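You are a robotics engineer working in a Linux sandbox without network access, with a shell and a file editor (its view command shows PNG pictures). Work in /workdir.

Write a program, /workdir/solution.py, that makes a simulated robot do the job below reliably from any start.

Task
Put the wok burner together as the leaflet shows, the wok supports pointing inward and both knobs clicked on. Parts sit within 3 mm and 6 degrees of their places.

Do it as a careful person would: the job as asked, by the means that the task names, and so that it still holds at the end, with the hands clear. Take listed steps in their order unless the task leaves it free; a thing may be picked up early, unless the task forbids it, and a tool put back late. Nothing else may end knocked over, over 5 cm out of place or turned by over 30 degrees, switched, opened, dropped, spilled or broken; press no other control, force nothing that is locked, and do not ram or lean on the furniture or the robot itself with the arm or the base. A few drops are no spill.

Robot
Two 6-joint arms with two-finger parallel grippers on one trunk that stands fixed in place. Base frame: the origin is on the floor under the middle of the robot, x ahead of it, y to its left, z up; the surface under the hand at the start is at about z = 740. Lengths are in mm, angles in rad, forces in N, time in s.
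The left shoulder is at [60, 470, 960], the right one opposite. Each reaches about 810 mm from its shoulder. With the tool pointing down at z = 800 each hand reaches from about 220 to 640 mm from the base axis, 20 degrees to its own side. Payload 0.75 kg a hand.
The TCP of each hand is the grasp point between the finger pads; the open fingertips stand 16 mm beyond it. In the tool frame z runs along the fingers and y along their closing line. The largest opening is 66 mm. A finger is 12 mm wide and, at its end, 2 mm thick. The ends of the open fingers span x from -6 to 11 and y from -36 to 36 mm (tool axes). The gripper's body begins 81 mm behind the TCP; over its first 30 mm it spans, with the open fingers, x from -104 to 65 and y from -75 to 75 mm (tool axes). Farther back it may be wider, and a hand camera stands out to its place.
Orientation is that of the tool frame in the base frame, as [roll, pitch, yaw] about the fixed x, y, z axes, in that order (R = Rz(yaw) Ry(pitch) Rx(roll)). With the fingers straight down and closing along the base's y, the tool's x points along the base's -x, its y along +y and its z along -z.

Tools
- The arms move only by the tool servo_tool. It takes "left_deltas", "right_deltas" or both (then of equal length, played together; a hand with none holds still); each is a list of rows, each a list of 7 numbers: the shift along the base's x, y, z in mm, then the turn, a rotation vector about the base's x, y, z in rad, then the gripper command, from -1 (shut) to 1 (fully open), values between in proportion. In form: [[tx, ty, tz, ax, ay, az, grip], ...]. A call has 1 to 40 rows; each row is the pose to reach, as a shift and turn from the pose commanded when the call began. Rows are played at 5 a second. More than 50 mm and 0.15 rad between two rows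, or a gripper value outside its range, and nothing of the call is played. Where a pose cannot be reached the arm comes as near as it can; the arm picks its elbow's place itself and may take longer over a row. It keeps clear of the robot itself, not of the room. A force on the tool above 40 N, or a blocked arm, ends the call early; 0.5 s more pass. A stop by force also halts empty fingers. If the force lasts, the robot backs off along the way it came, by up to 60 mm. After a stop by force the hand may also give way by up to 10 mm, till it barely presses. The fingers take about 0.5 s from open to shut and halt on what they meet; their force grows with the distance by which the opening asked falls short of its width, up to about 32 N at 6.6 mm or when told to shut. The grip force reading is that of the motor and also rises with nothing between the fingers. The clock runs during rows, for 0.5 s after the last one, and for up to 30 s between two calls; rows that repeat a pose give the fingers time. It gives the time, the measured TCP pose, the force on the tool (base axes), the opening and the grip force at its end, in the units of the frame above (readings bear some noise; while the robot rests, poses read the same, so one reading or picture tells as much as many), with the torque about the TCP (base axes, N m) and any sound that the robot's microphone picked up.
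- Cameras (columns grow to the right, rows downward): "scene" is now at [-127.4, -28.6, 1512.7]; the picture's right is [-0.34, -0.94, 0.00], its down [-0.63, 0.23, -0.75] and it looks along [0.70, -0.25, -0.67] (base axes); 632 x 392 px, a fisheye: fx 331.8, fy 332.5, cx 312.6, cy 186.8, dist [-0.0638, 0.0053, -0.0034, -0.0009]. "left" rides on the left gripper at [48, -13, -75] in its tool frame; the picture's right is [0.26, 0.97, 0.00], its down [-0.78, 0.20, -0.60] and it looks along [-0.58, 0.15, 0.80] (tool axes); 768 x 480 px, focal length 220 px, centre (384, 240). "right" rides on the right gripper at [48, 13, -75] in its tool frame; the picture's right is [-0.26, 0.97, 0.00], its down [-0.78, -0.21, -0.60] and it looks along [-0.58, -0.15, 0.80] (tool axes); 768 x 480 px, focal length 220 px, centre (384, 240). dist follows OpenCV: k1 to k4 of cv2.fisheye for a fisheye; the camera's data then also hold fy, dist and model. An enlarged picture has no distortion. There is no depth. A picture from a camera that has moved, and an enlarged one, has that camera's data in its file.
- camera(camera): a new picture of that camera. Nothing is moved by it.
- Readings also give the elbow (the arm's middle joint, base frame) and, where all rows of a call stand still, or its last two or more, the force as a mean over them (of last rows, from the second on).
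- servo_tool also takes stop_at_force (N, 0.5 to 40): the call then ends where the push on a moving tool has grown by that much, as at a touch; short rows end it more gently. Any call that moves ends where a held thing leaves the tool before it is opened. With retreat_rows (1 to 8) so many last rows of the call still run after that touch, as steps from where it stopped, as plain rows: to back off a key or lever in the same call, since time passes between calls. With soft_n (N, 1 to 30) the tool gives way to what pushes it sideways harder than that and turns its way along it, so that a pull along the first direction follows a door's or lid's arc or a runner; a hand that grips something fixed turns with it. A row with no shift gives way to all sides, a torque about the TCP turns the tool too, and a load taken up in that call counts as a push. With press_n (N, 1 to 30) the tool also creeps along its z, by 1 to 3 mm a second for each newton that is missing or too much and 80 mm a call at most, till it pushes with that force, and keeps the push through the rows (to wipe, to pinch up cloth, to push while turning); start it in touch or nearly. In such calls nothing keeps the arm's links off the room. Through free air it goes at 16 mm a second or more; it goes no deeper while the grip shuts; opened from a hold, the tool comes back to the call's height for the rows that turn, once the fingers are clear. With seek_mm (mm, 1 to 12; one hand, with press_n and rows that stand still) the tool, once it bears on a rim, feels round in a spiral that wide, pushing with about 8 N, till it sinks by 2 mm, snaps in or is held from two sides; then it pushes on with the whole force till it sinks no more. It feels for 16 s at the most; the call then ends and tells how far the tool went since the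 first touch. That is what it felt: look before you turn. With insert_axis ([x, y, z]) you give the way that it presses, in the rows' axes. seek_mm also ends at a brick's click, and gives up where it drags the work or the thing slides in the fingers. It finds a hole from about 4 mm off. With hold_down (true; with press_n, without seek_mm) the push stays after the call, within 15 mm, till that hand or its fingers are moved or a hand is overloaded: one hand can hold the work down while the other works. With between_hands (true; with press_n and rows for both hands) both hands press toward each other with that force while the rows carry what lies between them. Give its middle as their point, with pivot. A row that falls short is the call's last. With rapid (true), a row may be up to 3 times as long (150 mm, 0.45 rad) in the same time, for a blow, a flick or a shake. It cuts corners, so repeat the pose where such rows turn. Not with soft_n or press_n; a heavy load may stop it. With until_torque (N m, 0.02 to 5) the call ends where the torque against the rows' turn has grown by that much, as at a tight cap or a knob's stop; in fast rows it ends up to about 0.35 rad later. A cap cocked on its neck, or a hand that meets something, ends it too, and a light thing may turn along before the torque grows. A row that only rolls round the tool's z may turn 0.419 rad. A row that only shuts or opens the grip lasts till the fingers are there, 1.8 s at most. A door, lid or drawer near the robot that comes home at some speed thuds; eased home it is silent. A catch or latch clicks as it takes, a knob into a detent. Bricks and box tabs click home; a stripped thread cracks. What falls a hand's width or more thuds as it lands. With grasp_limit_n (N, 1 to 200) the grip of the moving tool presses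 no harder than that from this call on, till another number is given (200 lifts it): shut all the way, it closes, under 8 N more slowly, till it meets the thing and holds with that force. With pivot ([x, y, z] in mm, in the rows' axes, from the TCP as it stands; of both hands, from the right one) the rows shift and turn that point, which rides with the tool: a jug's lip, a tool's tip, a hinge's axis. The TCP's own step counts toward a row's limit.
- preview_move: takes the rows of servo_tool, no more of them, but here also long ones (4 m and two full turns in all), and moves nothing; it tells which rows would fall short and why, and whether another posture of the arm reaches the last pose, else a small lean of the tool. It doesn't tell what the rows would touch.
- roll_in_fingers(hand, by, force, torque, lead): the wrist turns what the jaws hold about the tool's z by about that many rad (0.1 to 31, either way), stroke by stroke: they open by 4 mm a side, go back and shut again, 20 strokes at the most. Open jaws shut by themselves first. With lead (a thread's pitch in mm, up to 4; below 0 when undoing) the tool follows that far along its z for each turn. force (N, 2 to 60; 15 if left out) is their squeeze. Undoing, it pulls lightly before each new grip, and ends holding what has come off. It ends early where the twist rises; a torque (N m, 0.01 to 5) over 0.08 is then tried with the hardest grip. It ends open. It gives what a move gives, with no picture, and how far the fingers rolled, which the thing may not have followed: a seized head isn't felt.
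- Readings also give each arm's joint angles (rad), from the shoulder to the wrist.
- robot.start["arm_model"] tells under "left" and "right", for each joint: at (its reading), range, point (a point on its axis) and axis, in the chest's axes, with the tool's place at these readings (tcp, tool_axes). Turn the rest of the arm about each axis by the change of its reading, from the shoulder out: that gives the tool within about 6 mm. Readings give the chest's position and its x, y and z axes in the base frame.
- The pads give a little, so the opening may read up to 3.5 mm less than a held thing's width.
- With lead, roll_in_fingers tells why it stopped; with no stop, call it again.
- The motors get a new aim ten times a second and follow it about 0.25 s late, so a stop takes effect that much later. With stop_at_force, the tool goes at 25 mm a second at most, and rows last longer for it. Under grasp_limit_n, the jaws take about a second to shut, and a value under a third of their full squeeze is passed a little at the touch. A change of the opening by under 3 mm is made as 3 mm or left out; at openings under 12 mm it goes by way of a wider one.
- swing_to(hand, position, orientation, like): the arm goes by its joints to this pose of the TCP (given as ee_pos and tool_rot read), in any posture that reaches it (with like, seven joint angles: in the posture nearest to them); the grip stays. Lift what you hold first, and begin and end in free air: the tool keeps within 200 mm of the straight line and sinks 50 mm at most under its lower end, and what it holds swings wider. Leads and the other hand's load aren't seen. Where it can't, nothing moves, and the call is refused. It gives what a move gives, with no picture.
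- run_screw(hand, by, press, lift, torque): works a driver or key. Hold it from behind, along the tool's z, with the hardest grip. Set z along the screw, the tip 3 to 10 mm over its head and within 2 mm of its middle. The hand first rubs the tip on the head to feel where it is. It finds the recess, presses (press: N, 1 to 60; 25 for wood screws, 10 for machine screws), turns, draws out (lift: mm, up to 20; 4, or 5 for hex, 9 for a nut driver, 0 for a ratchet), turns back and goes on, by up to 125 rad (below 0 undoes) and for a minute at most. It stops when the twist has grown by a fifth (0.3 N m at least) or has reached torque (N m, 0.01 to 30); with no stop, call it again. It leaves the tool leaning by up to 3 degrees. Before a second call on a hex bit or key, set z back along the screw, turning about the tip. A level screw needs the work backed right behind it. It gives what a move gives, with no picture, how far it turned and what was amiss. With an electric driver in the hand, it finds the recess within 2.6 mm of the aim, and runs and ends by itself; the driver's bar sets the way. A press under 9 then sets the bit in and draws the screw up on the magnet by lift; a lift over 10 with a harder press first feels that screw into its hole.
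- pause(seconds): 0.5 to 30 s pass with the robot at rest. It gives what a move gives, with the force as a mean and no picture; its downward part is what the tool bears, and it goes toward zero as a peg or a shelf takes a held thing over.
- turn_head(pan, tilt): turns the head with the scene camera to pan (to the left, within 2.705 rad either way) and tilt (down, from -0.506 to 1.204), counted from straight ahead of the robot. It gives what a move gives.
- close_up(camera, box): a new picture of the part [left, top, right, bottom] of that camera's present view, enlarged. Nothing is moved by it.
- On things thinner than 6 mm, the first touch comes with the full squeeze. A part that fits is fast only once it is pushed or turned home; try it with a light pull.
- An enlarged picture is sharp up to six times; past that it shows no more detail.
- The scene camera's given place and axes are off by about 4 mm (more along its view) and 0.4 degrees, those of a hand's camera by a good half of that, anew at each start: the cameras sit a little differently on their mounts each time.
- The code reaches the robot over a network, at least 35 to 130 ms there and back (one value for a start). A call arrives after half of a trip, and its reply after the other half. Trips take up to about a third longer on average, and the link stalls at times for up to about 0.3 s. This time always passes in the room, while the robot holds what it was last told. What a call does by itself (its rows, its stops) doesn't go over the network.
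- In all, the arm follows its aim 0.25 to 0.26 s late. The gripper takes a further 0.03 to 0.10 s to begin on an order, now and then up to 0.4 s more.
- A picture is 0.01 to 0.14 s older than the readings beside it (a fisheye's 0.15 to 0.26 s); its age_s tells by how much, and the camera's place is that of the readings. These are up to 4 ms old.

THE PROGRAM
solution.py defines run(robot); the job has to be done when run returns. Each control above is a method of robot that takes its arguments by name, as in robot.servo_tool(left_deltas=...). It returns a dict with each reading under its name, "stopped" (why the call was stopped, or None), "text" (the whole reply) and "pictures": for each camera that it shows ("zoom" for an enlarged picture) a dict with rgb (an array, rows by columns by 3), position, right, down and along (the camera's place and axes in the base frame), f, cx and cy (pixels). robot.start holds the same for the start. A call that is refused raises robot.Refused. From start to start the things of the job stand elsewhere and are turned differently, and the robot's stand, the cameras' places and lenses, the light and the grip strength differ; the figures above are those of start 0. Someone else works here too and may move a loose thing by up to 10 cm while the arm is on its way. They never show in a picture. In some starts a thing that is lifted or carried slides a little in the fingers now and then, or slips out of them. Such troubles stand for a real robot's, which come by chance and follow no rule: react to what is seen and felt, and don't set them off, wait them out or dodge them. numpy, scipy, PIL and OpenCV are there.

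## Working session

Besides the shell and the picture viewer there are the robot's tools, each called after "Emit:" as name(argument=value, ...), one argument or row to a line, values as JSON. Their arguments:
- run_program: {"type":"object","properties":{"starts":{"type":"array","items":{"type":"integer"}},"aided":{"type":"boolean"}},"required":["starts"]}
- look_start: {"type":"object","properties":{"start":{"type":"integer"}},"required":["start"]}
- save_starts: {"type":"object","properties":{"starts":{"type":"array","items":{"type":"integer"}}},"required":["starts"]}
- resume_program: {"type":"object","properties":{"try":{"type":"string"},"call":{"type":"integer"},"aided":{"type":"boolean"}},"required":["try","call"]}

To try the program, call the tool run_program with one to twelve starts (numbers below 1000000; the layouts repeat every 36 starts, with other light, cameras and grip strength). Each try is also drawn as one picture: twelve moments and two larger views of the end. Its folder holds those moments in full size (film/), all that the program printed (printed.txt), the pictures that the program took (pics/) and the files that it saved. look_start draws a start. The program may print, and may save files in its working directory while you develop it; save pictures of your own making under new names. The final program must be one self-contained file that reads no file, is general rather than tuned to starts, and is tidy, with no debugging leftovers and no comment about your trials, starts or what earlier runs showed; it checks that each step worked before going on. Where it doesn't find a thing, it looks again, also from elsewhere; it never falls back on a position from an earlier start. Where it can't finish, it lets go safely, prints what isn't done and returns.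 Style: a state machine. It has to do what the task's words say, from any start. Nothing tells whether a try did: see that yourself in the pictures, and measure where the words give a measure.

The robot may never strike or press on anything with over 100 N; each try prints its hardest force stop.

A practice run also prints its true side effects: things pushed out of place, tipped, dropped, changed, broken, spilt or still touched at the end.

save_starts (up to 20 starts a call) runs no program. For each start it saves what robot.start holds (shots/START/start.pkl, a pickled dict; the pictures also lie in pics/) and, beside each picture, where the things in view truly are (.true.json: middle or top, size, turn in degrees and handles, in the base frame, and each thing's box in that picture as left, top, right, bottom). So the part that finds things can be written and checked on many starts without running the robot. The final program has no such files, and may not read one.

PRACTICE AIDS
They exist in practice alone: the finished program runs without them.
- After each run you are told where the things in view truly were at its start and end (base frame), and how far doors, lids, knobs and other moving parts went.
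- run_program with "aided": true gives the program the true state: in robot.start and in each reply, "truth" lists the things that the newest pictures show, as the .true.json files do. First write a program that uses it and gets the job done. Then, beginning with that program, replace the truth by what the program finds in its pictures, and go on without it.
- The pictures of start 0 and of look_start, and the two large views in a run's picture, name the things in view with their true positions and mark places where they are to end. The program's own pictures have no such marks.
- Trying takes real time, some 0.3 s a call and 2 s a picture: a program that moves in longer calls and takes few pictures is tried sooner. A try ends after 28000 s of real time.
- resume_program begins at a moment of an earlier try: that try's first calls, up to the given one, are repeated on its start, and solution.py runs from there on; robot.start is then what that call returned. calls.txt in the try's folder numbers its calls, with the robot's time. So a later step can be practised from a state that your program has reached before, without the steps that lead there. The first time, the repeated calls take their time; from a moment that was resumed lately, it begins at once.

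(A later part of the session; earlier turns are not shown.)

```bash
cd /workdir && cat src/d_parts.py src/f_eyes.py
```

```text
# ---------------------------------------------------------------- the parts (mm, z up from their feet)

POST, PEG_FOOT, RAIL_TOP = 90.0, 71.5, 25.0
STEM_X, STEM_Y, KNOB_FOOT = -124.0, 34.0, 33.5
PIN_CIRCLE, PIN_FOOT = 46.0, 38.9


def frame_shape():
    s = Shape(3.0)
    for k in range(4):
        side = upright(0, 0, 0, k * math.pi / 2)
        corner = side @ upright(POST, POST, 0, math.pi / 4)
        s.box((-10.75, 10.75), (-10.75, 10.75), (1.2, 71.3), BLUE, corner, bevel=1.0)
        s.box((-5.95, 5.95), (-5.95, 5.95), (70, 90), BLUE, corner)
        s.box((84.1, 95.9), (-88, 88), (14, 24.8), BLUE, side)
        s.box((87.5, 93.5), (-6, 6), (24, 34), BLUE, side, drawn=False)
    s.box((-112, 88), (-6.5, 6.5), (13.9, 24.3), BLUE)
    s.box((-6.2, 6.2), (-88, 88), (13.9, 24.3), BLUE)
    s.turned([(8.9, 24), (8.9, 55.3), (6.9, 57.3), (0, 57.3)], BRASS)
    s.box((-137.8, -110.3), (-54.8, 54.8), (0, 31.3), BRASS, bevel=1.8)
    for y in (-STEM_Y, STEM_Y):
        s.turned([(3.5, 31), (3.5, 46.2), (2.5, 47.2), (0, 47.2)], STEEL, STEM_X, y)
    return s


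def finger_shape(gap, grown=0.0):
    s = Shape(2.0)
    g = grown
    for side in (-1, 1):
        def at(rows):
            return [(x, side * (gap / 2 + y), z) for x, y, z in rows]
        tip = [(x, y, 16 + g) for x in (-0.8 - g, 8.6 + g) for y in (0, 0.4 + g)]
        neck = [(x, y, -45) for x in (-13.5 - g, 21.7 + g) for y in (0, 24 + g)]
        bulge = [(21 + (10 + g) * math.cos(a), y, -54 + (10 + g) * math.sin(a))
                 for a in np.arange(8) * math.pi / 4 for y in (0, 24)]
        s.block(at(tip + neck), BLACK)
        s.block(at(bulge + [(-16, 0, -45), (-18, 0, -60), (-18, 24, -60)]), BLACK, drawn=False)
        s.block(at(itertools.product((-16, 24), (0, 26), (-58, -85))), BLACK, drawn=False)
    return s



def cap_shape(radius):
    return Shape(1.5).turned([(0, 0), (radius - 0.1, 0), (radius - 0.1, 17.8), (radius + 2, 17.8), (radius + 2, 23.4),
                              (radius + 0.5, 24.9), (0, 24.9)], BRASS)


def knob_shape(paint):
    return Shape(1.5).turned([(0, 0), (15.7, 0), (15.7, 20.1), (13.8, 22), (0, 22)], paint)


def support_shape():
    """The arm points along -x."""
    s = Shape(1.5).turned([(0, 0), (15, 0), (15, 32.5), (13.5, 34), (0, 34)], BLACK)
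    corners = (-12, 20.2), (-12, 33.9), (-64, 27.6), (-64, 21.2)
    return s.block([(x, y, z) for y in (-4.25, 4.25) for x, z in corners], BLACK)


def head_shape():
    s = Shape(2.0).turned([(0, 0), (16, 0), (16, 38), (0, 38)], BLACK)
    s.turned([(8, 38), (8, 53.4), (6.5, 54.9), (0, 54.9)], STEEL)
    for k in range(6):
        spoke = upright(0, 0, 0, k * math.pi / 3)
        x, y, _ = apply(spoke, (PIN_CIRCLE, 0, 0))
        s.box((10, 40), (-5.6, 5.6), (27.7, 37.6), BLACK, spoke)
        s.turned([(0, 28.8), (11, 28.8), (11, 38), (0, 38)], BLACK, x, y)
        s.turned([(6, 38), (6, 53.4), (4.5, 54.9), (0, 54.9)], STEEL, x, y)
    return s


def pan_shape():
    return Shape(3.0, True).turned([(9.7, 0), (72, 0), (78, 18), (74.9, 18), (69, 2.9), (9.7, 2.9), (9.7, 0)], WHITE)


def ring_shape():
    return Shape(3.0, True).turned([(84.5, 0), (87, 0), (87, 60), (84.5, 60), (84.5, 0)], GREY)


def leaflet_shape():
    """An A3 board that leans back, seen from the middle of its foot."""
    s = Shape(8.0, True).box((0, 4), (-210, 210), (0, 297), WHITE, pose(turn=rot((0, 23 * DEG, 0))))
    return s.box((20, 130), (-200, 200), (0, 40), WHITE, drawn=False)


def surroundings_shape():
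    """What to keep clear of round the worktop, seen from the frame: the wall, the side table and its load."""
    s = Shape().box((460, 520), (-700, 700), (0, 600), WHITE, drawn=False)
    s.box((10, 460), (-800, -538), (0, 128), WHITE, drawn=False)
    return s.box((110, 460), (-800, -620), (0, 350), WHITE, drawn=False)


def platform_shape():
    """The robot's own platform and the feet of its arms, seen from the base axis at the worktop's height."""
    s = Shape().box((0, 183), (-700, 700), (0, 101), BLACK, drawn=False)
    for y in (-470, 470):
        s.turned([(85, 0), (85, 145), (63, 145), (63, 185), (48, 185), (48, 290), (0, 290)], BLACK, 60, y)
    return s


@dataclasses.dataclass(eq=False)
class Kind:
    name: str
    shape: Shape
    count: int = 1
    height: float = 0.0
    radius: float = 0.0       # of the circle that it takes up on the table
    turns: int = 0            # how often it looks the same in a full turn; 0 if round
    entry: float = 0.0        # how high above its seat it meets what takes it
    weight: float = 0.0       # N
    width: float = 0.0        # between the fingers
    holds: tuple = ()         # ways to grip it: at what height, and how far beyond the TCP
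    wall: float = 0.0         # the radius of the wall that is gripped, if it is not taken across its middle
    slant: float = 0.0        # of that wall
    tumbles: tuple = ()       # how it may come to lie after a fall: degrees about x, then about y
    axes: tuple = (0, 180)    # the headings (degrees) at which it is then gripped

    def yaws(self, step):
        period = 2 * math.pi / self.turns if self.turns else step
        return np.arange(round(period / step)) * step

    def heights(self, T):
        """Its lowest and its highest point at a pose."""
        z = apply(T, self.shape.edges[:, :3])[:, 2]
        return z.min(), z.max()

    def rests(self):
        """The poses in which it can lie on a level surface, with its middle over the origin. The first is upright."""
        turns = Rotation.from_euler("xy", [(0, 0), *self.tumbles], degrees=True).as_matrix()
        poses = [pose(turn=R) @ pose(-UP * self.height / 2) for R in turns]
        return [shifted(T, -UP * self.heights(T)[0]) for T in poses]


FRAME = Kind("frame", frame_shape(), height=90, radius=145, turns=1)
LEAFLET = Kind("leaflet", leaflet_shape(), height=275, radius=250, turns=1)
SURROUNDINGS = Kind("surroundings", surroundings_shape(), radius=800)
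PLATFORM = Kind("platform", platform_shape(), radius=800)
PAN = Kind("drip pan", pan_shape(), 1, 18, 78, 0, 32.3, 1.0, 3, ((13, 9.5),), wall=74.5, slant=21 * DEG)
HEAD = Kind("burner head", head_shape(), 1, 55, 57, 6, 29.3, 1.8, 16, ((51, 9.5),), tumbles=((39.6, 0),), axes=(90, 270))
LARGE_CAP = Kind("large cap", cap_shape(15), 1, 25, 17, 0, 16, 0.5, 34, ((20, 4), (21, 11)), tumbles=((0, 83), (0, 180)))
SMALL_CAP = Kind("small cap", cap_shape(11), 6, 25, 13, 0, 16, 0.3, 26, ((20, 4), (21, 11)), tumbles=((0, 83), (0, 180)))
RING = Kind("wind ring", ring_shape(), 1, 60, 87, 0, 10, 1.5, 2.5, ((49, 4),), wall=85.7)
SUPPORT = Kind("wok support", support_shape(), 4, 34, 65, 1, 18, 0.7, 30, ((24, 4), (28, 11)),
               tumbles=((0, -23), (90, -10), (-90, -10), (180, 0)), axes=(0, 180, 80, 100, 260, 280))
RED_KNOB, BLACK_KNOB = (Kind(name, knob_shape(paint), 1, 22, 16, 0, 14, 0.1, 31, ((12, 7.5), (16, 11)), tumbles=((0, 90),))
                        for name, paint in (("red knob", RED), ("black knob", BLACK)))
CAPS, KNOBS = (LARGE_CAP, SMALL_CAP), (RED_KNOB, BLACK_KNOB)
STEPS = (PAN, HEAD, LARGE_CAP, SMALL_CAP, RING, SUPPORT, RED_KNOB, BLACK_KNOB)    # in the leaflet's order


class Thing:
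    def __init__(self, kind, T):
        self.kind, self.pose = kind, T
        self.seat = None                  # the number of its seat, once it is in place
        self.drawn = None, None           # its heights as last drawn into a relief

    @property
    def middle(self):
        return apply(self.pose, UP * self.kind.height / 2)

    @property
    def stands(self):
        return self.pose[2, 2] > 0.98

    @property
    def body(self):
        return self.kind.shape, self.pose

    def bounds(self, margin):
        """Points round it, to aim a camera by."""
        radius, angles = self.kind.radius + margin, np.arange(8) * math.pi / 4
        return apply(self.pose, [(radius * math.cos(a), radius * math.sin(a), z)
                                 for a in angles for z in (-margin / 2, self.kind.height + margin / 2)])


# ---------------------------------------------------------------- the cameras

TABLE = 740.0


def table_colour(view, middle, half):
    """The colour of the bare table round a place, from a view with untouched colours."""
    marks = np.linspace(-half, half, 40)
    pixels = view.project([[(middle[0] + x, middle[1] + y, TABLE) for x in marks] for y in marks])
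    colours = view.sample(pixels)[lookup(view.clear, pixels) > 0.9]
    light = colours.sum(1)
    low, high = np.percentile(light, (50, 85))
    return colours[(light >= low) & (light <= high)].mean(0)


def enlargement(lens, points):
    """The box of a camera's picture that takes in the points."""
    pixels = np.clip(lens.project(points), 0, lens.size - 1)
    low, high = pixels.min(0), pixels.max(0)
    shape = lens.size if lens.dist is None else np.full(2, lens.size.min())
    half = shape / 2 * np.clip(((high - low) / shape).max(), 0.17, 0.99)
    middle = np.clip((low + high) / 2, half, lens.size - half)
    return np.r_[middle - half, middle + half].tolist()


class HandCamera:
    """Takes a hand's pictures, and learns from what they show where the hand really is."""

    def __init__(self, arm):
        self.arm = arm
        self.lens = View(arm.robot.start["pictures"][arm.side], (1, 1, 1))
        self.given = self.mount = inv(arm.read) @ self.lens.pose
        self.white = np.ones(3)
        self.last_joints = arm.joints

    @property
    def fingers(self):
        return finger_shape(self.arm.gap, 1.0), self.arm.tool

    def take(self, points=None):
        """A new picture, enlarged to take in the points if there are any."""
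        arm = self.arm
        if points is None:
            picture = arm.robot.camera(camera=arm.side)["pictures"][arm.side]
        else:
            self.lens.pose = arm.tool @ self.mount
            picture = arm.robot.close_up(camera=arm.side, box=enlargement(self.lens, points))["pictures"]["zoom"]
        view = View(picture, self.white)
        view.meta = {k: picture[k] for k in ("position", "f", "cx", "cy")}, self.white  # dev
        arm.read = view.pose @ inv(self.given)
        view.pose = arm.tool @ self.mount
        view.screen([self.fingers])
        view.image /= np.clip(np.percentile(view.image[::6, ::6].mean(2), 85), 0.45, 1.1)
        travel = min(norm(arm.joints - self.last_joints), 1.0)
        arm.doubt = arm.doubt + np.eye(6) * (0.001 + 0.004 * travel) ** 2
        self.last_joints = arm.joints
        return view

    def adjust(self, place):
        """Takes the table's colour from round a place, and the camera's true mount from the fingers."""
        picture = self.arm.robot.camera(camera=self.arm.side)["pictures"][self.arm.side]
        view = View(picture, (1, 1, 1))
        view.screen([self.fingers])
        self.white = table_colour(view, place, 150)
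        view = View(picture, self.white)
        view.pose = self.given
        match = fit(view, [(finger_shape(self.arm.gap), np.eye(4))], view.eye, spread(1.5, 1.5, 0.15, 0.15), (4, 2, 1.4))
        if match.quality > 0.3:
            self.mount = inv(match.motion) @ self.given

    def locate(self, view, thing, looseness, screens=(), span=0.0, yaws=(0.0,), least=0.4):
        """Fits the thing to the view, and shares the difference between its pose and the arm's errors."""
        arm, pivot, shape = self.arm, thing.middle, thing.kind.shape
        screens = [self.fingers, *screens]
        J = arm.chain.jacobian(arm.joints + arm.errors, pivot)
        covariance = J @ arm.doubt @ J.T + looseness
        starts, step = [np.eye(4)], max(2.5, span / 12)
        if span:
            found = scan(view, shape, [twist(thing.middle, 0, UP * yaw) @ thing.pose for yaw in yaws], span, step)[0]
            starts.append(found @ inv(thing.pose))
        log_fit("locate", view, [thing.body], screens, pivot=pivot, covariance=covariance, motion=starts[-1], step=step)  # dev
        match = max((fit(view, [thing.body], pivot, covariance, (2 * step, step, 1.2, 0.8), screens, start)
                     for start in starts), key=lambda match: match.quality)
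        if match.quality < 0.5:
            doubt = arm.doubt + np.diag((MISREADING / 3) ** 2)
            wider = J @ doubt @ J.T + looseness
            starts = [pose(view.pose[:3, :2] @ offset) for offset in itertools.product((-9, -4.5, 0, 4.5, 9), repeat=2)]
            other = search(view, [thing.body], pivot, wider, starts, screens)
            trace("  searched", match.quality, other.quality)  # dev
            if other.quality > match.quality + 0.15:
                match, covariance, arm.doubt = other, wider, doubt
        if match.quality < least or match.count < 15:
            return 0.0
        share = looseness @ np.linalg.solve(covariance, np.r_[apply(match.motion, pivot) - pivot, rotvec(match.motion)])
        moved = twist(pivot, share[:3], share[3:])
        arm.errors = arm.chain.inverse(moved @ inv(match.motion) @ arm.tool)[0] - arm.joints
        blend = covariance + np.linalg.inv(match.information + 1e-6 * np.eye(6))
        arm.doubt = arm.doubt - arm.doubt @ J.T @ np.linalg.solve(blend, J @ arm.doubt)
        view.pose = arm.tool @ self.mount
        thing.pose = moved @ thing.pose
        return match.quality

    def measure(self, view, kind, grasp, screens=()):
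        """How a held part lies in the fingers: the tool's pose in the part's frame, and how well that fits.

        If it is not where it was, it may have slid down, swung about the line between the pads, or sagged."""
        tool = self.arm.tool
        part, pivot = tool @ inv(grasp), apply(tool, PINCH)
        bodies, screens = [(kind.shape, part)], [self.fingers, *screens]
        log_fit("hold", view, bodies, screens, pivot=pivot, tool=tool)  # dev
        best = fit(view, bodies, pivot, spread(0.8, 0.8, 1.2, 1.2), (2, 1.2, 0.8), screens)
        if best.quality < 0.55:
            starts = [twist(pivot, -UP * slide, tool[:3, 1] * swing * DEG)
                      for slide in (0, 4, 8, -3) for swing in (0, -7, 7, -14, 14, -22, 22)]
            if kind.wall:
                starts += [twist(pivot, 0, tool[:3, :3] @ turn * DEG) for turn in itertools.product((-8, -4, 4, 8), (-6, 0, 6), (0,))]
            other = search(view, bodies, pivot, spread(1.5, 2, 3, 3), starts, screens)
            best = other if other.quality > best.quality + 0.15 else best
        return inv(best.motion @ part) @ tool, best.quality
```

```bash
cd /workdir && cat src/h_scene.py; cat devhooks.py; cat tr.sh odd.sh; cat exp5.py; cat sub.py
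```

```text
# ---------------------------------------------------------------- what stands where

WORKTOP = np.array([[-222.0, -540.0], [460.0, 540.0]])        # its corners, seen from the frame
STANDING = spread(5, 0.3, 0.2, 5)
PAINTED = {BLACK: (HEAD, SUPPORT, BLACK_KNOB), BRASS: (LARGE_CAP, SMALL_CAP), RED: (RED_KNOB,)}

Sighting = collections.namedtuple("Sighting", "quality thing")


def settle(view, kind, T, screens, covariance=STANDING):
    """Fits a thing that lies about at T, and tells how well it fits."""
    thing = Thing(kind, T)
    match = fit(view, [thing.body], thing.middle, covariance, (8, 4, 2.5, 1.5), screens)
    shift = (apply(match.motion, thing.middle) - thing.middle) * [1, 1, 0]
    thing.pose = twist(thing.middle, shift, UP * yaw_of(match.motion)) @ T
    return Sighting(match.quality * min(match.count / 25, 1), thing)


def seek(view, kind, place, span, yaws, screens, rest=np.eye(4), covariance=STANDING):
    """The best sighting of a kind of thing within span of a place."""
    poses = [upright(*place[:2], TABLE, yaw) @ rest for yaw in yaws]
    return settle(view, kind, scan(view, kind.shape, poses, span, max(3, span / 12))[0], screens, covariance)


def best_of(sightings):
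    return max(sightings, key=lambda sighting: sighting.quality)


def recognise(view, kind, place, span, rests, screens, covariance=STANDING):
    """The best sighting of a kind of thing near a place, in any of the rests and at any turn."""
    sightings = []
    for rest in rests:
        yaws = kind.yaws(10 * DEG) if abs(rest[2, 2]) > 0.98 else HEADINGS[::2]
        for group in np.array_split(yaws, len(yaws) // 12 + 1):
            sightings.append(seek(view, kind, place, span, group, screens, rest, covariance))
    return best_of(sightings)


class Scene:
    def __init__(self, robot):
        self.robot = robot
        self.platform = Thing(PLATFORM, upright(0, 0, TABLE))
        self.frame = self.leaflet = self.room = self.lens = None
        self.parts = []
        self.fallen = set()               # the kinds of which a part may have fallen over

    @property
    def things(self):
        return [thing for thing in (self.frame, self.leaflet, self.room, self.platform, *self.parts) if thing]

    def seated(self, kind):
        return [part for part in self.parts if part.kind is kind and part.seat is not None]

    def loose(self, kind=None):
        return [part for part in self.parts if kind in (None, part.kind) and part.seat is None]

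    def missing(self, kind):
        return kind.count - len(self.seated(kind)) - len(self.loose(kind))

    def screens(self, *without):
        """The bodies that may hide something."""
        bodies = [thing.body for thing in self.things if thing not in (self.room, self.platform, *without)]
        return bodies + [(PLATFORM.shape, shifted(self.platform.pose, (-7, 0, -6)))]

    def on_worktop(self, points):
        local = apply(inv(self.frame.pose), points)[..., :2]
        return ((local > WORKTOP[0]) & (local < WORKTOP[1])).all(-1)

    def picture(self, points=None):
        """A picture of the scene camera, enlarged to take in the points if there are any."""
        if points is None:
            picture = self.robot.camera(camera="scene")["pictures"]["scene"]
            view = self.lens = View(picture, (1, 1, 1))
        else:
            picture = self.robot.close_up(camera="scene", box=enlargement(self.lens, points))["pictures"]["zoom"]
            view = View(picture, (1, 1, 1))
            view.screen([thing.body for thing in (self.leaflet,) if thing])
        middle = (420, -50) if points is None else np.mean(points, 0)
        return View(picture, table_colour(view, middle, 190))

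    def find_frame(self):
        """Finds the frame and the leaflet behind it. What is on the frame goes with it."""
        view = self.picture()
        poses = [upright(450, y, TABLE, yaw) for y in (-250, 0, 250) for yaw in np.arange(-40, 50, 10) * DEG]
        rough = Thing(FRAME, scan(view, FRAME.shape, poses, 220, 12)[0])
        view = self.picture(rough.bounds(50))
        mounted = [part for part in self.parts if part.seat is not None]
        screens = [(part.kind.shape, rough.pose @ inv(self.frame.pose) @ part.pose) for part in mounted]
        quality, frame = best_of(settle(view, FRAME, rough.pose @ upright(0, 0, 0, k * math.pi / 2), screens) for k in range(4))
        quality, frame = settle(view, FRAME, frame.pose, screens)
        trace("frame", quality, frame.pose[:2, 3], yaw_of(frame.pose) / DEG)  # dev
        if quality < 0.35:
            return False
        for part in mounted:
            part.pose = frame.pose @ inv(self.frame.pose) @ part.pose
        self.frame, self.room = frame, Thing(SURROUNDINGS, frame.pose)
        guess = frame.pose @ pose((260, 0, 0))
        view = self.picture(apply(guess, list(itertools.product((-40, 140), (-310, 310), (0, 280)))))
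        quality, self.leaflet = seek(view, LEAFLET, guess[:, 3], 110, yaw_of(guess) + np.arange(-9, 10, 3) * DEG, [frame.body])
        trace("leaflet", quality, (inv(frame.pose) @ self.leaflet.pose)[:2, 3], yaw_of(self.leaflet.pose) / DEG)  # dev
        show("leaflet", view, [self.leaflet.body, frame.body])  # dev
        return True

    def unchanged(self):
        """Whether one picture still shows the frame and each loose part where they were."""
        view = self.picture()
        scores = [scan(view, thing.kind.shape, [thing.pose], 9, 3)[1] for thing in (self.frame, *self.loose())]
        trace("roll call", np.array(scores) * 100)  # dev
        if scores[0] < 0.1:
            self.find_frame()
        return min(scores) > 0.1

    def survey(self):
        """Finds the loose parts anew. Those that the scene camera cannot see are believed to be where they were."""
        before = self.loose()
        self.parts = [part for part in self.parts if part not in before]
        for y in (-330, 330, 0):
            view = self.picture(apply(self.frame.pose, list(itertools.product((-222, 400), (y - 220, y + 220), (0, 50)))))
            self.take_stock(view)
            show("survey", view, [thing.body for thing in self.parts + [self.frame]])  # dev
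        for part in before:
            counts = [len(Contour(self.lens, [part.body], screens).points) for screens in (self.screens(), ())]
            if self.missing(part.kind) and counts[0] < 0.6 * counts[1] and self.is_free(part):
                self.parts.append(part)

    def is_free(self, part):
        """Whether no other part is known to stand in its place."""
        return all(norm(part.middle - other.middle) > 22 for other in self.loose())

    def take_stock(self, view, in_front=()):
        """Adds the missing parts that the view shows on the worktop."""
        def note(sighting):
            quality, part = sighting
            whole = in_front or view.shows(view.project(part.bounds(0))).all()
            trace("  sighting", part.kind.name, quality, part.middle, part.pose[2, :3], bool(whole))  # dev
            clear = quality > (0.4 if part.kind.shape.faint else 0.6)
            if clear and whole and self.missing(part.kind) and self.on_worktop(part.middle) and self.is_free(part):
                self.parts.append(part)
                view.screen([part.body])

        view.screen([*in_front, *self.screens()])
        places = apply(self.frame.pose, [(x, y, 0) for x in range(-140, 400, 120) for y in range(-480, 481, 120)])
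        for kind in (RING, PAN):
            if self.missing(kind):
                rough = [scan(view, kind.shape, [pose(place)], 88, 8) for place in places if view.shows(view.project(place))]
                rough = sorted(rough, key=lambda found: -found[1])[:4]
                if rough:
                    note(best_of(settle(view, kind, T, [*in_front, *self.screens()]) for T, _ in rough))
        pixels = np.stack(np.meshgrid(*map(np.arange, view.size)), -1)
        places = view.on_plane(pixels, TABLE + 15)
        depths = (places - view.eye) @ view.pose[:3, 2]
        for paint, kinds in PAINTED.items():
            blobs = (view.map(paint, 1.0) > 0.5) & self.on_worktop(places) & (depths > 0)
            for _ in range(14):
                if not any(self.missing(kind) for kind in kinds):
                    break
                girth = cv2.distanceTransform((blobs & (view.clear > 0.5)).astype(np.uint8), cv2.DIST_L2, 3) * depths / view.f
                peak = np.unravel_index(girth.argmax(), girth.shape)
                if girth[peak] < 4.5:
                    break
                screens = [*in_front, *self.screens()]
                note(best_of(recognise(view, kind, places[peak], 55 if kind is HEAD else 15,
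                                       kind.rests if kind in self.fallen else kind.rests[:1], screens) for kind in kinds))
                blobs &= np.linalg.norm(places - places[peak], axis=2) > 20


# ---- dev hooks
import os, time, pickle
np.set_printoptions(precision=1, suppress=True, linewidth=200)
_T0 = time.time(); _N = [0, 1]
def trace(*a):
    with open('trace.txt', 'a') as f:
        print(*[('%.2f' % x if isinstance(x, float) else x) for x in a], file=f)
def show(tag, view, bodies, screens=()):
    im = np.clip(view.image * 170, 0, 255).astype(np.uint8)[:, :, ::-1].copy()
    c = Contour(view, bodies, screens, True).search(4)
    if len(c.points):
        ok = agreement(c.offsets, c.merits, np.zeros(len(c.points)), 1.5)[1]
        for p, r, w in zip(c.pixels, c.rims, ok):
            cv2.circle(im, (int(p[0] * 16), int(p[1] * 16)), 12, ((0, 255, 0) if r else (255, 255, 0)) if w > 0.3 else (255, 0, 255), -1, cv2.LINE_AA, 4)
    os.makedirs('v', exist_ok=True); _N[0] += 1
    cv2.imwrite('v/%03d_%s.jpg' % (_N[0], tag), im, [cv2.IMWRITE_JPEG_QUALITY, 88])
    with open('trace.txt', 'r+') as f:
        s = f.read(); f.seek(len(s) - 1); f.write(' #%d\n' % _N[0])

_LOG = {'moves': [], 'fits': []}
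def trace_reply(arm, reply):
    arm.last = reply
    extra = [l for l in reply["text"].splitlines() if not l.startswith(("left_", "right_", "chest", "head", "t:", "left joints allow", "right joints allow"))]
    if extra: trace("!!", *extra)
def log_move(arm, start, aim, rows):
    import sys
    _LOG['moves'].append(dict(side=arm.side, start=start, aim=aim, end=arm.joints, cmd=arm.command, way=arm.way, burden=arm.burden, trim=arm.trim, rows=rows, by=[sys._getframe(k).f_code.co_name for k in (2, 3, 4)]))
def _name(shape):
    return next((k.name for k in (FRAME, LEAFLET, *STEPS) if k.shape is shape), None) or float(np.abs(shape.edges[:, 1]).min() * 2)
def log_fit(tag, view, bodies, screens, **more):
    _LOG['fits'].append(dict(tag=tag, n=_N[0] + 1, meta=view.meta, pose=view.pose, bodies=[(_name(s), T) for s, T in bodies], screens=[(_name(s), T) for s, T in screens], **more))
    if tag == 'placed': flush_logs()
def flush_logs():
    pickle.dump(_LOG, open('log.pkl', 'wb'))
#!/bin/bash
# compact trace: one line per part
for r in "$@"; do echo; echo -n "#### $r"; grep -v -E "assembly|  frame|  head|sighting|^roll call|^lower |^at grasp|^push" runs/$r/trace.txt | sed -E 's/ +/ /g; s/\[ /[/g; s/ \]/]/g' | awk '
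/^==/{printf "\n%s", $0; next}
/^calibrate/{printf " %s", $3; next}
/^look around/{printf " | around"; next}
/^look/{printf " L%s", $2; if($2<0.5) printf "%s",$NF; next}
/^ hold/{if($2<0.55) printf " h%s%s",$2,$NF; next}
/^recognise/{next}
/^carry/{printf " c%s", $3; next}
/^line up/{printf " ^"; next}
/^lowered/{printf " v%s,%s,%s", $2,$3,$4; next}
/^placed/{printf " P%s %s,%s,%s %s", $2,$3,$4,$5,$NF; next}
{printf " | %s", substr($0,1,200)}' | tr -d '[]' | sed 's/ spot None//; s/ 0\./ ./g; s/L0\./L./g; s/h0\./h./g'; done; echo
#!/bin/bash
# only the lines with something unusual
./tr.sh "$@" | awk '/^####/{print substr($0,1,110); next} {n=gsub(/\^/,"^"); if (n>4 || /DROP|LOST|BLOCK|ASIDE|NOT SEATED|NO PLAN|GIVE|route room| h\.[0-4]| L\.[0-5]|P0\.[0-4]|centre|thud/ || $0 ~ /cost ([5-9]|[1-9][0-9])\./) print substr($0,1,'${W:-420}')}' | sed -E 's/ \|  searched [.0-9]+ [.0-9]+//g; s/( \| around)+/ | around+/g; s/ \(the readings are from after the stop\)//g; s/; the commanded pose is now the measured one//g'
# knob insertion experiment
_ST = int(os.getcwd().rsplit('start', 1)[1].split('_')[0].split('/')[0]) if 'start' in os.getcwd() else -1
if _ST != 13:
    STEPS = KNOBS
    _lower = Builder.lower; _n = collections.Counter(); _rng = np.random.default_rng(_ST)
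    def lower(self):
        arm, kind, seat = self.arm, self.kind, self.seat
        _n[kind] += 1
        if _n[kind] > 10:
            return _lower(self)
        off = np.r_[_rng.normal(0, 0.7, 2), 0]
        out = []
        for aim in (8, 3, -3, -9, -15):
            arm.nudge(seat @ pose(off + UP * aim) @ self.grasp)
            p = (inv(seat) @ self.held)[:3, 3]
            out.append('%.1f,%.1f,%.1f' % tuple(p))
            if p[2] < 8.5: break
        self.sight()
        aside, height, tilt, _ = misfit(kind, self.seat, self.held)
        trace("TRIAL", *out, "| seen", (inv(seat) @ self.held)[:3, 3], "tilt %.1f" % (tilt / DEG), "F %.0f" % arm.force[2], arm.heard.count('snap'))
        arm.glide(shifted(arm.tool, UP * (kind.entry + 12 - height)), 4.0)
        return self.line_up if self.pinches() else self.drop_out
    Builder.lower = lower
def sub(f,a,b,n=1):
    s=open(f).read(); assert a in s,(f,a); open(f,'w').write(s.replace(a,b,n))
def between(f,a,b,new):
    s=open(f).read(); i=s.index(a); j=s.index(b,i+1) if b else len(s); open(f,'w').write(s[:i]+new+s[j:])
```

```bash
cd /workdir && cat an15.py; cat t13.py; grep -n "def ramp" -A4 src/*.py; ls runs | tail -30; nproc
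```

```text
from dev import *
import re
D=pickle.load(open('runs/022_start5/prev.pkl','rb'))
s=pickle.load(open('shots/5/start.pkl','rb'))
class R: start=s
arms={k:Arm(R,k) for k in SIDES}
bad=np.array(["robot's body" in r for _,_,r in D])
print(collections.Counter(re.sub(r'[-\d.]+','N',r)[:200] for _,_,r in D).most_common(6))
def dist(P):  # to the platform's edge
    dx,dz=P[...,0]-183,P[...,2]-841
    return np.where((dx>0)&(dz>0),np.hypot(dx,dz),np.maximum(dx,dz))
relief=Relief([Thing(PLATFORM,upright(0,0,740))])
rows=[]
for (side,T,r),b in zip(D,bad):
    a=arms[side]; q=a.chain.inverse(T)[0]; _,ax,piv=a.chain._links(q); el,wr=piv[2],piv[3]
    fore=dist(wr+np.linspace(0,1,20)[:,None]*(el-wr)).min()
    G=gripper_points(40); dg=dist(apply(T,G)); h=relief.headroom(apply(T,G))
    rows.append((b,dg.min(),fore,dist(wr),*G[dg.argmin()],*T[:3,3],*h,float(re.findall(r'short by ([\d.]+) mm',r)[-1]) if b else 0))
rows=np.array(rows)
if __name__=='__main__':
  print(bad.sum())
  for lo in range(0,50,5):
    m=(rows[:,1]>=lo)&(rows[:,1]<lo+5); print(lo,m.sum(),int(rows[m,0].sum()),end=' | ')
  np.set_printoptions(precision=0)
  print(); B=rows[bad]; print(B[np.argsort(-B[:,1])][:22])
# offline planner: whole sequence with relays; t13.py START[:dx,dy] ...
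from dev import *
FR={0:(456,-95),1:(406,-145),2:(406,-145),3:(506,-45),4:(406,-45),5:(406,-95),6:(456,-95),7:(456,-95),8:(456,5),9:(506,5),10:(456,-95),11:(506,-45),12:(456,5),13:(556,-95),14:(406,-45),15:(456,-145),16:(506,-95),17:(406,-145),18:(406,-145),19:(406,-45)}
class R: pass
def metric(a,T,kind): return a.chain.load(a.chain.inverse(T)[0])[1]+kind.weight*norm(T[:2,3]-a.chain.shoulder[:2])/3000
for a in sys.argv[1:]:
    st=int(a.split(':')[0]); to=np.array(eval(a.split(':')[1]) if ':' in a else FR[st],float); d=np.r_[to-FR[st],0]
    r=R(); r.start=pickle.load(open(f'shots/{st}/start.pkl','rb')); b=Builder(r); t0=time.time(); S=b.scene
    S.parts=[truething(t) for t in truths(st) if t['name'] in NAMES]; F=upright(*to,740)
    for p in S.parts: p.pose=shifted(p.pose,d)
    S.frame,S.leaflet,S.room=Thing(FRAME,F),Thing(LEAFLET,F@upright(260,0,0)),Thing(SURROUNDINGS,F)
    line=[]
    for kind in STEPS:
        n=0
        while S.loose(kind) and n<3:
            t1=time.time(); pl=min(b.seating_plans(kind,S.loose(kind)),key=lambda p:p.cost); p=pl.part
            if pl.cost>4.5 or pl.seat is None: line.append('%s/%s%.0f:%.1f@%.0f,%.0f'%(kind.name.split()[-1][:4],pl.arm.side[0],angle_between(-pl.grasp[:3,2],UP)/DEG,pl.cost,*p.pose[:2,3])+'m%.2f'%metric(pl.arm,p.pose@pl.grasp,kind)+('' if pl.spot is None else '>%.0f,%.0f(%.0fs)'%(*pl.spot[:2,3],time.time()-t1)))
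            if not np.isfinite(pl.cost): S.parts.remove(p)
            elif pl.seat is None: p.pose=pl.spot; n+=1; b.setbacks+=.5
            else: p.pose,p.seat=b.seats(kind)[pl.seat],pl.seat; n=0; b.setbacks=0
    print(a,F[:2,3].round(),len(S.parts),' '.join(line),flush=True)
src/c_vision.py:4:def ramp(x, low, high):
src/c_vision.py-5-    return np.clip((x - low) / (high - low), 0, 1)
src/c_vision.py-6-
src/c_vision.py-7-
src/c_vision.py-8-def likeness(rgb, paint):
016_start4
016_start8
017_start3
017_start8
018_start1
018_start10
018_start3
018_start4
018_start5
018_start8
019_start0
019_start1
019_start2
019_start3
019_start4
019_start5
019_start7
020_start0
020_start11
020_start13
020_start16
020_start17
020_start6
020_start7
020_start9
021_start1
021_start13
021_start5
021_start9
022_start5
2
```

```bash
cd /workdir && cat src/b_shape.py src/c_vision.py
```

```text
# ---------------------------------------------------------------- shapes

BLUE, BRASS, RED, BLACK, STEEL, WHITE, GREY = range(7)


class Shape:
    """A rigid body made of convex blocks and of bodies turned about upright axes."""

    def __init__(self, step=2.0, faint=False):
        self.step = step
        self.faint = faint                 # coloured like the table, so known by its edges alone
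        self.edges = np.zeros((0, 13))     # point, tangent, the two face normals, paint
        self.cones = np.zeros((0, 7))      # x, y, r0, z0, r1, z1, paint
        self.planes = []                   # the faces of each block
        self.extent = 0.0                  # how far it reaches from its origin

    def _add_edges(self, points, tangents, first, second, paint):
        columns = [np.broadcast_to(c, points.shape) for c in (points, tangents, first, second)]
        self.edges = np.vstack([self.edges, np.c_[np.hstack(columns), np.full(len(points), paint)]])

    def block(self, corners, paint, drawn=True):
        corners = np.asarray(corners, float)
        hull = ConvexHull(corners)
        self.extent = max(self.extent, *np.linalg.norm(corners, axis=1))
        self.planes.append(np.unique(hull.equations.round(5), axis=0))
        for i, neighbours in enumerate(hull.neighbors if drawn else ()):
            for k, j in enumerate(neighbours):
                first, second = hull.equations[[i, j], :3]
                if j > i and first @ second < 0.999:
                    a, b = corners[np.delete(hull.simplices[i], k)]
                    count = int(norm(b - a) / self.step)
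                    along = (np.arange(count)[:, None] + 0.5) / max(count, 1)
                    self._add_edges(a + along * (b - a), unit(b - a), first, second, paint)
        return self

    def box(self, xs, ys, zs, paint, at=np.eye(4), bevel=0.0, drawn=True):
        corners = np.array(list(itertools.product(xs, ys, zs)), float)
        if bevel:
            inward = np.sign(corners.mean(0) - corners) * bevel
            corners = np.vstack([corners + inward * (1 - axis) for axis in np.eye(3)])
        return self.block(apply(at, corners), paint, drawn)

    def turned(self, profile, paint, x=0.0, y=0.0):
        """The profile lists (radius, height) upward along the outside."""
        profile = np.array(profile, float)
        self.extent = max(self.extent, *np.linalg.norm(profile, axis=1) + math.hypot(x, y))
        run = unit(np.diff(profile, axis=0))
        normals = np.c_[run[:, 1], -run[:, 0]]
        for a, b in zip(profile, profile[1:]):
            self.cones = np.vstack([self.cones, [x, y, *a, *b, paint]])
        closed = np.allclose(profile[0], profile[-1])
        for i in range(0 if closed else 1, len(profile) - 1):
            radius, z = profile[i]
            count = int(np.clip(2 * math.pi * radius / self.step, 20, 180))
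            angles = np.arange(count) * 2 * math.pi / count
            out = np.c_[np.cos(angles), np.sin(angles), np.zeros(count)]
            faces = [out * n[0] + UP * n[1] for n in (normals[i - 1], normals[i])]
            self._add_edges(out * radius + [x, y, z], np.cross(UP, out), *faces, paint)
        return self

    def outline(self, eye):
        """Points on the contours as seen from the eye, before any hiding.

        Gives points, tangents, outward directions, paints and which are silhouettes."""
        e = self.edges
        sight = unit(eye - e[:, :3])
        first, second = (sight * e[:, 6:9]).sum(1), (sight * e[:, 9:12]).sum(1)
        sharp = (e[:, 6:9] * e[:, 9:12]).sum(1) < 0.8
        rim = first * second < 0
        keep = rim | (sharp & (np.minimum(first, second) > 0.1))
        rows = [np.c_[e[keep, :6], e[keep, 6:9] + e[keep, 9:12], e[keep, 12], rim[keep]]]
        for x, y, r0, z0, r1, z1, paint in self.cones:
            length = math.hypot(r1 - r0, z1 - z0)
            count = int(length / self.step)
            far = math.hypot(eye[0] - x, eye[1] - y)
            if z1 <= z0 or count == 0 or far < 1e-6:
                continue
            cosine = (r0 + (r1 - r0) * (eye[2] - z0) / (z1 - z0)) / far
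            if abs(cosine) >= 1:
                continue
            along = (np.arange(count)[:, None] + 0.5) / count
            for side in (-1, 1):
                angle = math.atan2(eye[1] - y, eye[0] - x) + side * math.acos(cosine)
                out = np.array([math.cos(angle), math.sin(angle), 0.0])
                a, b = out * r0 + [x, y, z0], out * r1 + [x, y, z1]
                rest = np.r_[(b - a) / length, out, paint, 1]
                rows.append(np.c_[a + along * (b - a), np.tile(rest, (count, 1))])
        rows = np.vstack(rows)
        return rows[:, :3], rows[:, 3:6], rows[:, 6:9], rows[:, 9].astype(int), rows[:, 10] > 0

    def first_hit(self, eye, points):
        """How far each ray from the eye gets, as a share of the way to its point."""
        ray = points - eye
        hit = np.full(len(points), np.inf)
        with np.errstate(divide="ignore", invalid="ignore"):
            for planes in self.planes:
                rate = ray @ planes[:, :3].T
                share = -(planes[:, :3] @ eye + planes[:, 3]) / rate
                enter = np.where(rate < 0, share, 0).max(1)
                leave = np.where(rate >= 0, share, np.inf).min(1)
                hit = np.where((enter < leave) & (enter > 0), np.minimum(hit, enter), hit)
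            if len(self.cones):
                x, y, r0, z0, r1, z1, _ = self.cones.T
                dx, dy, dz = ray.T[:, :, None]
                ex, ey = eye[0] - x, eye[1] - y
                flat = z0 == z1
                slope = np.where(flat, 0, (r1 - r0) / (z1 - z0))
                at_eye = r0 + slope * (eye[2] - z0)
                a = dx * dx + dy * dy - (slope * dz) ** 2
                b = dx * ex + dy * ey - slope * dz * at_eye
                root = np.sqrt(b * b - a * (ex * ex + ey * ey - at_eye ** 2))
                for share in ((-b - root) / a, (-b + root) / a):
                    z = eye[2] + share * dz
                    ok = ~flat & (share > 0) & ((z - z0) * (z - z1) <= 0)
                    hit = np.minimum(hit, np.where(ok, share, np.inf).min(1))
                share = (z0 - eye[2]) / dz
                radius = np.hypot(ex + share * dx, ey + share * dy)
                ok = flat & (share > 0) & ((radius - r0) * (radius - r1) <= 0)
                hit = np.minimum(hit, np.where(ok, share, np.inf).min(1))
        return hit


# ---------------------------------------------------------------- pictures

def ramp(x, low, high):
    return np.clip((x - low) / (high - low), 0, 1)


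def likeness(rgb, paint):
    """How much each colour, taken relative to the table's, looks like the paint (0 to 1)."""
    r, g, b = np.moveaxis(np.log(rgb + 0.04), -1, 0)
    light = (r + g + b) / 3
    cold, ruddy = b - (r + g) / 2, r - g
    plain = ramp(np.abs(cold - 0.15), 0.55, 0.35) * ramp(np.abs(ruddy + 0.04), 0.35, 0.2)
    if paint == BLUE:
        return ramp(b - r, 0.18, 0.38) * ramp(light, -0.2, -0.45)
    if paint == BRASS:
        return ramp(-cold, 0.2, 0.5) * ramp(ruddy, 0.6, 0.45)
    if paint == RED:
        return ramp(ruddy, 0.12, 0.3) * ramp(g - b, 0.5, 0.3)
    if paint == BLACK:
        return ramp(light, -0.85, -1.25) * ramp(np.abs(cold - 0.1), 0.65, 0.4) * ramp(ruddy, 0.45, 0.3)
    if paint == WHITE:
        return plain * ramp(light, -1.0, -0.6)
    return plain * ramp(light, -1.7, -1.2)


class View:
    """One picture, with its camera's pose as the robot reads it."""

    def __init__(self, picture, white):
        self.image = picture["rgb"].astype(np.float32) / np.asarray(white, np.float32)
        axes = np.array([picture["right"], picture["down"], picture["along"]], float).T
        self.pose = pose(picture["position"], Rotation.from_matrix(axes).as_matrix())
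        self.f = picture["f"]
        self.centre = np.array([picture["cx"], picture["cy"]]) - 0.5
        self.dist = picture.get("dist") if picture.get("model") == "fisheye" else None
        self.size = np.array(self.image.shape[1::-1])
        self.blurred, self.maps = {}, {}
        self.clear = np.ones(self.image.shape[:2], np.float32)

    @property
    def eye(self):
        return self.pose[:3, 3]

    def project(self, points):
        q = (np.asarray(points, float) - self.eye) @ self.pose[:3, :3]
        flat = q[..., :2] / np.maximum(q[..., 2:], 1.0)
        if self.dist is not None:
            radius = np.linalg.norm(flat, axis=-1, keepdims=True) + 1e-9
            angle = np.arctan(radius)
            flat *= angle / radius * np.polyval([*self.dist[::-1], 1], angle ** 2)
        return flat * self.f + self.centre

    def rays(self, pixels):
        flat = (np.asarray(pixels, float) - self.centre) / self.f
        return np.concatenate([flat, np.ones_like(flat[..., :1])], -1) @ self.pose[:3, :3].T

    def on_plane(self, pixels, z):
        rays = self.rays(pixels)
        return self.eye + rays * (z - self.eye[2]) / rays[..., 2:]

    def shows(self, pixels, margin=0):
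        return ((pixels >= margin) & (pixels <= self.size - 1 - margin)).all(-1)

    def sample(self, pixels, blur=0.7):
        if blur not in self.blurred:
            self.blurred[blur] = cv2.GaussianBlur(self.image, (0, 0), blur)
        grid = np.ascontiguousarray(pixels, np.float32)
        return cv2.remap(self.blurred[blur], grid, None, cv2.INTER_LINEAR, borderMode=cv2.BORDER_REPLICATE)

    def screen(self, bodies):
        """Notes which pixels the bodies cover."""
        width, height = self.size // 4
        pixels = np.stack(np.meshgrid(np.arange(width), np.arange(height)), -1).reshape(-1, 2) * 4 + 1.5
        rays = unit(self.rays(pixels))
        clear = np.ones(len(pixels), np.float32)
        for shape, T in bodies:
            near = np.linalg.norm(np.cross(rays, T[:3, 3] - self.eye), axis=1) < shape.extent
            clear[near] *= shape.first_hit(apply(inv(T), self.eye), apply(inv(T), self.eye + 2000 * rays[near])) > 1
        self.clear *= cv2.resize(cv2.erode(clear.reshape(height, width), None), tuple(map(int, self.size)))

    def map(self, paint, blur):
        """The likeness to a paint or, with none, the strength of edges by twice their direction."""
        blur = 2 ** (round(2 * math.log2(max(blur, 0.7))) / 2)
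        if (paint, blur) not in self.maps:
            if paint is None:
                logs = np.log(cv2.GaussianBlur(self.image, (0, 0), max(0.8, blur / 3)) + 0.1)
                slope = (cv2.Sobel(logs, -1, 1, 0) + 1j * cv2.Sobel(logs, -1, 0, 1)) / 8 * max(1.2, blur / 3)
                doubled = (slope ** 2).mean(2)
                doubled = doubled / (np.abs(doubled) + 0.015 ** 2)
                plane = np.dstack([doubled.real, doubled.imag])
            else:
                plane = likeness(cv2.GaussianBlur(self.image, (0, 0), 0.7), paint)
            self.maps[paint, blur] = cv2.GaussianBlur(plane.astype(np.float32), (0, 0), blur)
        return self.maps[paint, blur]


def lookup(plane, pixels):
    """Values at a table of pixels; nought outside the picture."""
    return cv2.remap(plane, np.ascontiguousarray(pixels, np.float32), None, cv2.INTER_LINEAR)


class Contour:
    """The visible contour points of some bodies in one view, and the picture's edges near them."""

    def __init__(self, view, bodies, screens=(), creases=False):
        eye = view.eye
        pieces = []
        for shape, T in bodies:
            points, tangents, outward, paints, rims = shape.outline(apply(inv(T), eye))
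            pieces.append((apply(T, points), tangents @ T[:3, :3].T, outward @ T[:3, :3].T, paints, rims))
        points, tangents, outward, paints, rims = map(np.concatenate, zip(*pieces))
        normals = np.cross(tangents, unit(points - eye))
        keep = (np.linalg.norm(normals, axis=1) > 0.2) & view.shows(view.project(points), 3)
        keep &= ((points - eye) @ view.pose[:3, 2] > 15) & (rims | creases)
        normals = unit(normals) * np.sign((normals * outward).sum(1) + 1e-9)[:, None]
        points, normals, paints, rims, outward = (a[keep] for a in (points, normals, paints, rims, outward))
        probes = points + 0.25 * np.where(rims[:, None], normals, unit(outward))
        keep = np.ones(len(points), bool)
        for number, (shape, T) in enumerate((*screens, *bodies)):
            back = inv(T)
            hits = shape.first_hit(apply(back, eye), apply(back, probes[keep]))
            if number >= len(screens) and not shape.faint:
                rims[keep] &= np.isinf(hits)
            keep[keep] = hits > 1
        self.view = view
        self.points, self.normals, self.paints, self.rims = (a[keep] for a in (points, normals, paints, rims))
        self.pixels = view.project(self.points)
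        plane = self.normals @ view.pose[:3, :2]
        self.across = unit(plane)
        self.gain = view.f / np.linalg.norm(plane, axis=1) / ((self.points - eye) @ view.pose[:3, 2])

    def search(self, reach, count=3):
        """Looks across the contour for edges, up to reach pixels away; keeps the likeliest."""
        if not len(self.points):
            self.offsets = self.merits = np.zeros((0, count))
            return self
        stride = 1 if reach <= 14 else 2 if reach <= 32 else 4
        steps = np.arange(-int(reach / stride) - 4, int(reach / stride) + 5) * stride
        grid = self.pixels[:, None] + steps[None, :, None] * self.across[:, None]
        side = self.across[:, None, ::-1] * [1.5 * stride, -1.5 * stride]
        line = sum(self.view.sample(grid + k * side, 0.7 * stride) for k in (-1, 0, 1)) / 3
        slope = np.linalg.norm(line[:, 2:] - line[:, :-2], axis=2)
        level = np.linalg.norm(line[:, 1:-1], axis=2) + 0.25
        before, here, after = slope[:, 1:-3], slope[:, 2:-2], slope[:, 3:-1]
        merit = ramp(here / level[:, 2:-2], 0.015, 0.09) * ((here >= before) & (here > after))
        for paint in np.unique(self.paints):
            rows = self.paints == paint
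            like = likeness(line[rows], paint)
            outside = np.minimum(like[:, 6:], like[:, 5:-1])
            if paint == BLACK:
                like = likeness(0.65 * line[rows], paint)      # it may have a sheen
            inside = np.maximum(like[:, :-6], like[:, 1:-5])
            if paint in (BLUE, BRASS, RED, BLACK):
                fits = np.where(self.rims[rows, None], inside * (1 - 0.8 * outside), 0.6 * inside * outside)
            else:
                fits = 0.2 + 0.8 * inside if paint == STEEL else inside
            merit[rows] *= fits
        merit *= self.view.shows(grid[:, 3:-3], 2)
        places = steps[3:-3] + stride * 0.5 * (before - after) / np.minimum(before - 2 * here + after, -1e-6)
        best = np.argsort(-merit * (1 - 0.3 * np.abs(steps[3:-3]) / reach), axis=1)[:, :count]
        self.offsets = np.take_along_axis(places, best, 1)
        self.merits = np.take_along_axis(merit, best, 1)
        return self

    def jacobian(self, pivot):
        """Pixels across the contour for a shift of the bodies and a turn about the pivot."""
        return np.c_[self.normals, np.cross(self.points - pivot, self.normals)] * self.gain[:, None]


def agreement(offsets, merits, expected, width):
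    """For each contour point the edge that agrees best with the expected offset, and its weight."""
    weights = merits / (1 + ((offsets - expected[:, None]) / width) ** 2) ** 2
    best = weights.argmax(1)[:, None]
    return np.take_along_axis(offsets, best, 1)[:, 0], np.take_along_axis(weights, best, 1)[:, 0]



def scan(view, shape, poses, span, step):
    """Slides each pose level by up to span; gives the one that fits the picture best, and its score."""
    marks = np.arange(-int(span / step), int(span / step) + 1) * step
    shifts = np.array([(x, y, 0.0) for x in marks for y in marks if math.hypot(x, y) <= span + step / 2])
    best, top = poses[0], 0.0
    for T in poses:
        contour = Contour(view, [(shape, T)], creases=shape.faint)
        rows = np.flatnonzero(contour.paints != STEEL)
        rows = rows[::len(rows) // 150 + 1]
        if len(rows) < 12:
            continue
        points, across, paint = contour.points[rows], contour.across[rows], contour.paints[rows[0]]
        blur = 0.45 * step * float(np.median(contour.gain))
        pixels = view.project(points + shifts[:, None])
        weights = lookup(view.clear, pixels)
        if shape.faint:
            doubled = np.c_[across[:, 0] ** 2 - across[:, 1] ** 2, 2 * across[:, 0] * across[:, 1]]
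            merits = (lookup(view.map(None, blur), pixels) * doubled).sum(2)
        else:
            plane, aside = view.map(paint, blur), across * (1 + 1.6 * blur)
            merits = lookup(plane, pixels - aside) * (1 - lookup(plane, pixels + aside))
        scores = (merits * weights).sum(1) / np.maximum(weights.sum(1), 0.6 * len(rows))
        if scores.max() > top:
            best, top = shifted(T, shifts[scores.argmax()]), float(scores.max())
    return best, top


Match = collections.namedtuple("Match", "motion information quality count")


def fit(view, bodies, pivot, covariance, reaches, screens=(), motion=np.eye(4)):
    """Moves the bodies until their contours lie on the picture's edges.

    The covariance is that of their shift and their turn about the pivot; each reach (mm) is one round's."""
    prior = np.linalg.inv(covariance)
    faint, step = bodies[0][0].faint, bodies[0][0].step
    for reach in reaches:
        contour = Contour(view, [(shape, motion @ T) for shape, T in bodies], screens, faint or reach < 1.3)
        if len(contour.points) < 8:
            return Match(motion, np.zeros((6, 6)), 0.0, 0)
        gain = float(np.median(contour.gain))
        contour.search(max(reach * gain, 3))
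        centre = apply(motion, pivot)
        J, gone, x = contour.jacobian(centre), np.r_[centre - pivot, rotvec(motion)], np.zeros(6)
        for width in np.maximum(np.geomspace(0.7, 0.2, 6) * reach * gain, 0.8):
            offsets, weights = agreement(contour.offsets, contour.merits, J @ x, width)
            weights = weights * step / 5 / (0.4 * width ** 2 + (0.05 * gain) ** 2)
            information = J.T @ (J * weights[:, None])
            x = np.linalg.solve(information + prior, J.T @ (weights * offsets) - prior @ gone)
        motion = twist(centre, x[:3], x[3:]) @ motion
    judged = contour.rims | faint
    weights = agreement(contour.offsets, contour.merits, J @ x, max(0.7 * gain, 1.5))[1]
    return Match(motion, information, float(weights[judged].sum() / max(judged.sum(), 1)), int(judged.sum()))


def search(view, bodies, pivot, covariance, starts, screens=(), keep=4):
    """Fits roughly from each of the starting motions and finely from the likeliest; gives the best match."""
    def fit_from(start, reaches):
        match = fit(view, [(shape, start @ T) for shape, T in bodies], apply(start, pivot), covariance, reaches, screens)
        return match._replace(motion=match.motion @ start)

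    rough = sorted((fit_from(start, (3.5,)) for start in starts), key=lambda match: -match.quality)
    return max((fit_from(match.motion, (2.5, 1.2, 0.8)) for match in rough[:keep]), key=lambda match: match.quality)


def spread(level, height, tilt, yaw):
    """A covariance for a shift (mm) and a turn (degrees)."""
    return np.diag(np.array([level, level, height, tilt * DEG, tilt * DEG, yaw * DEG]) ** 2)
```

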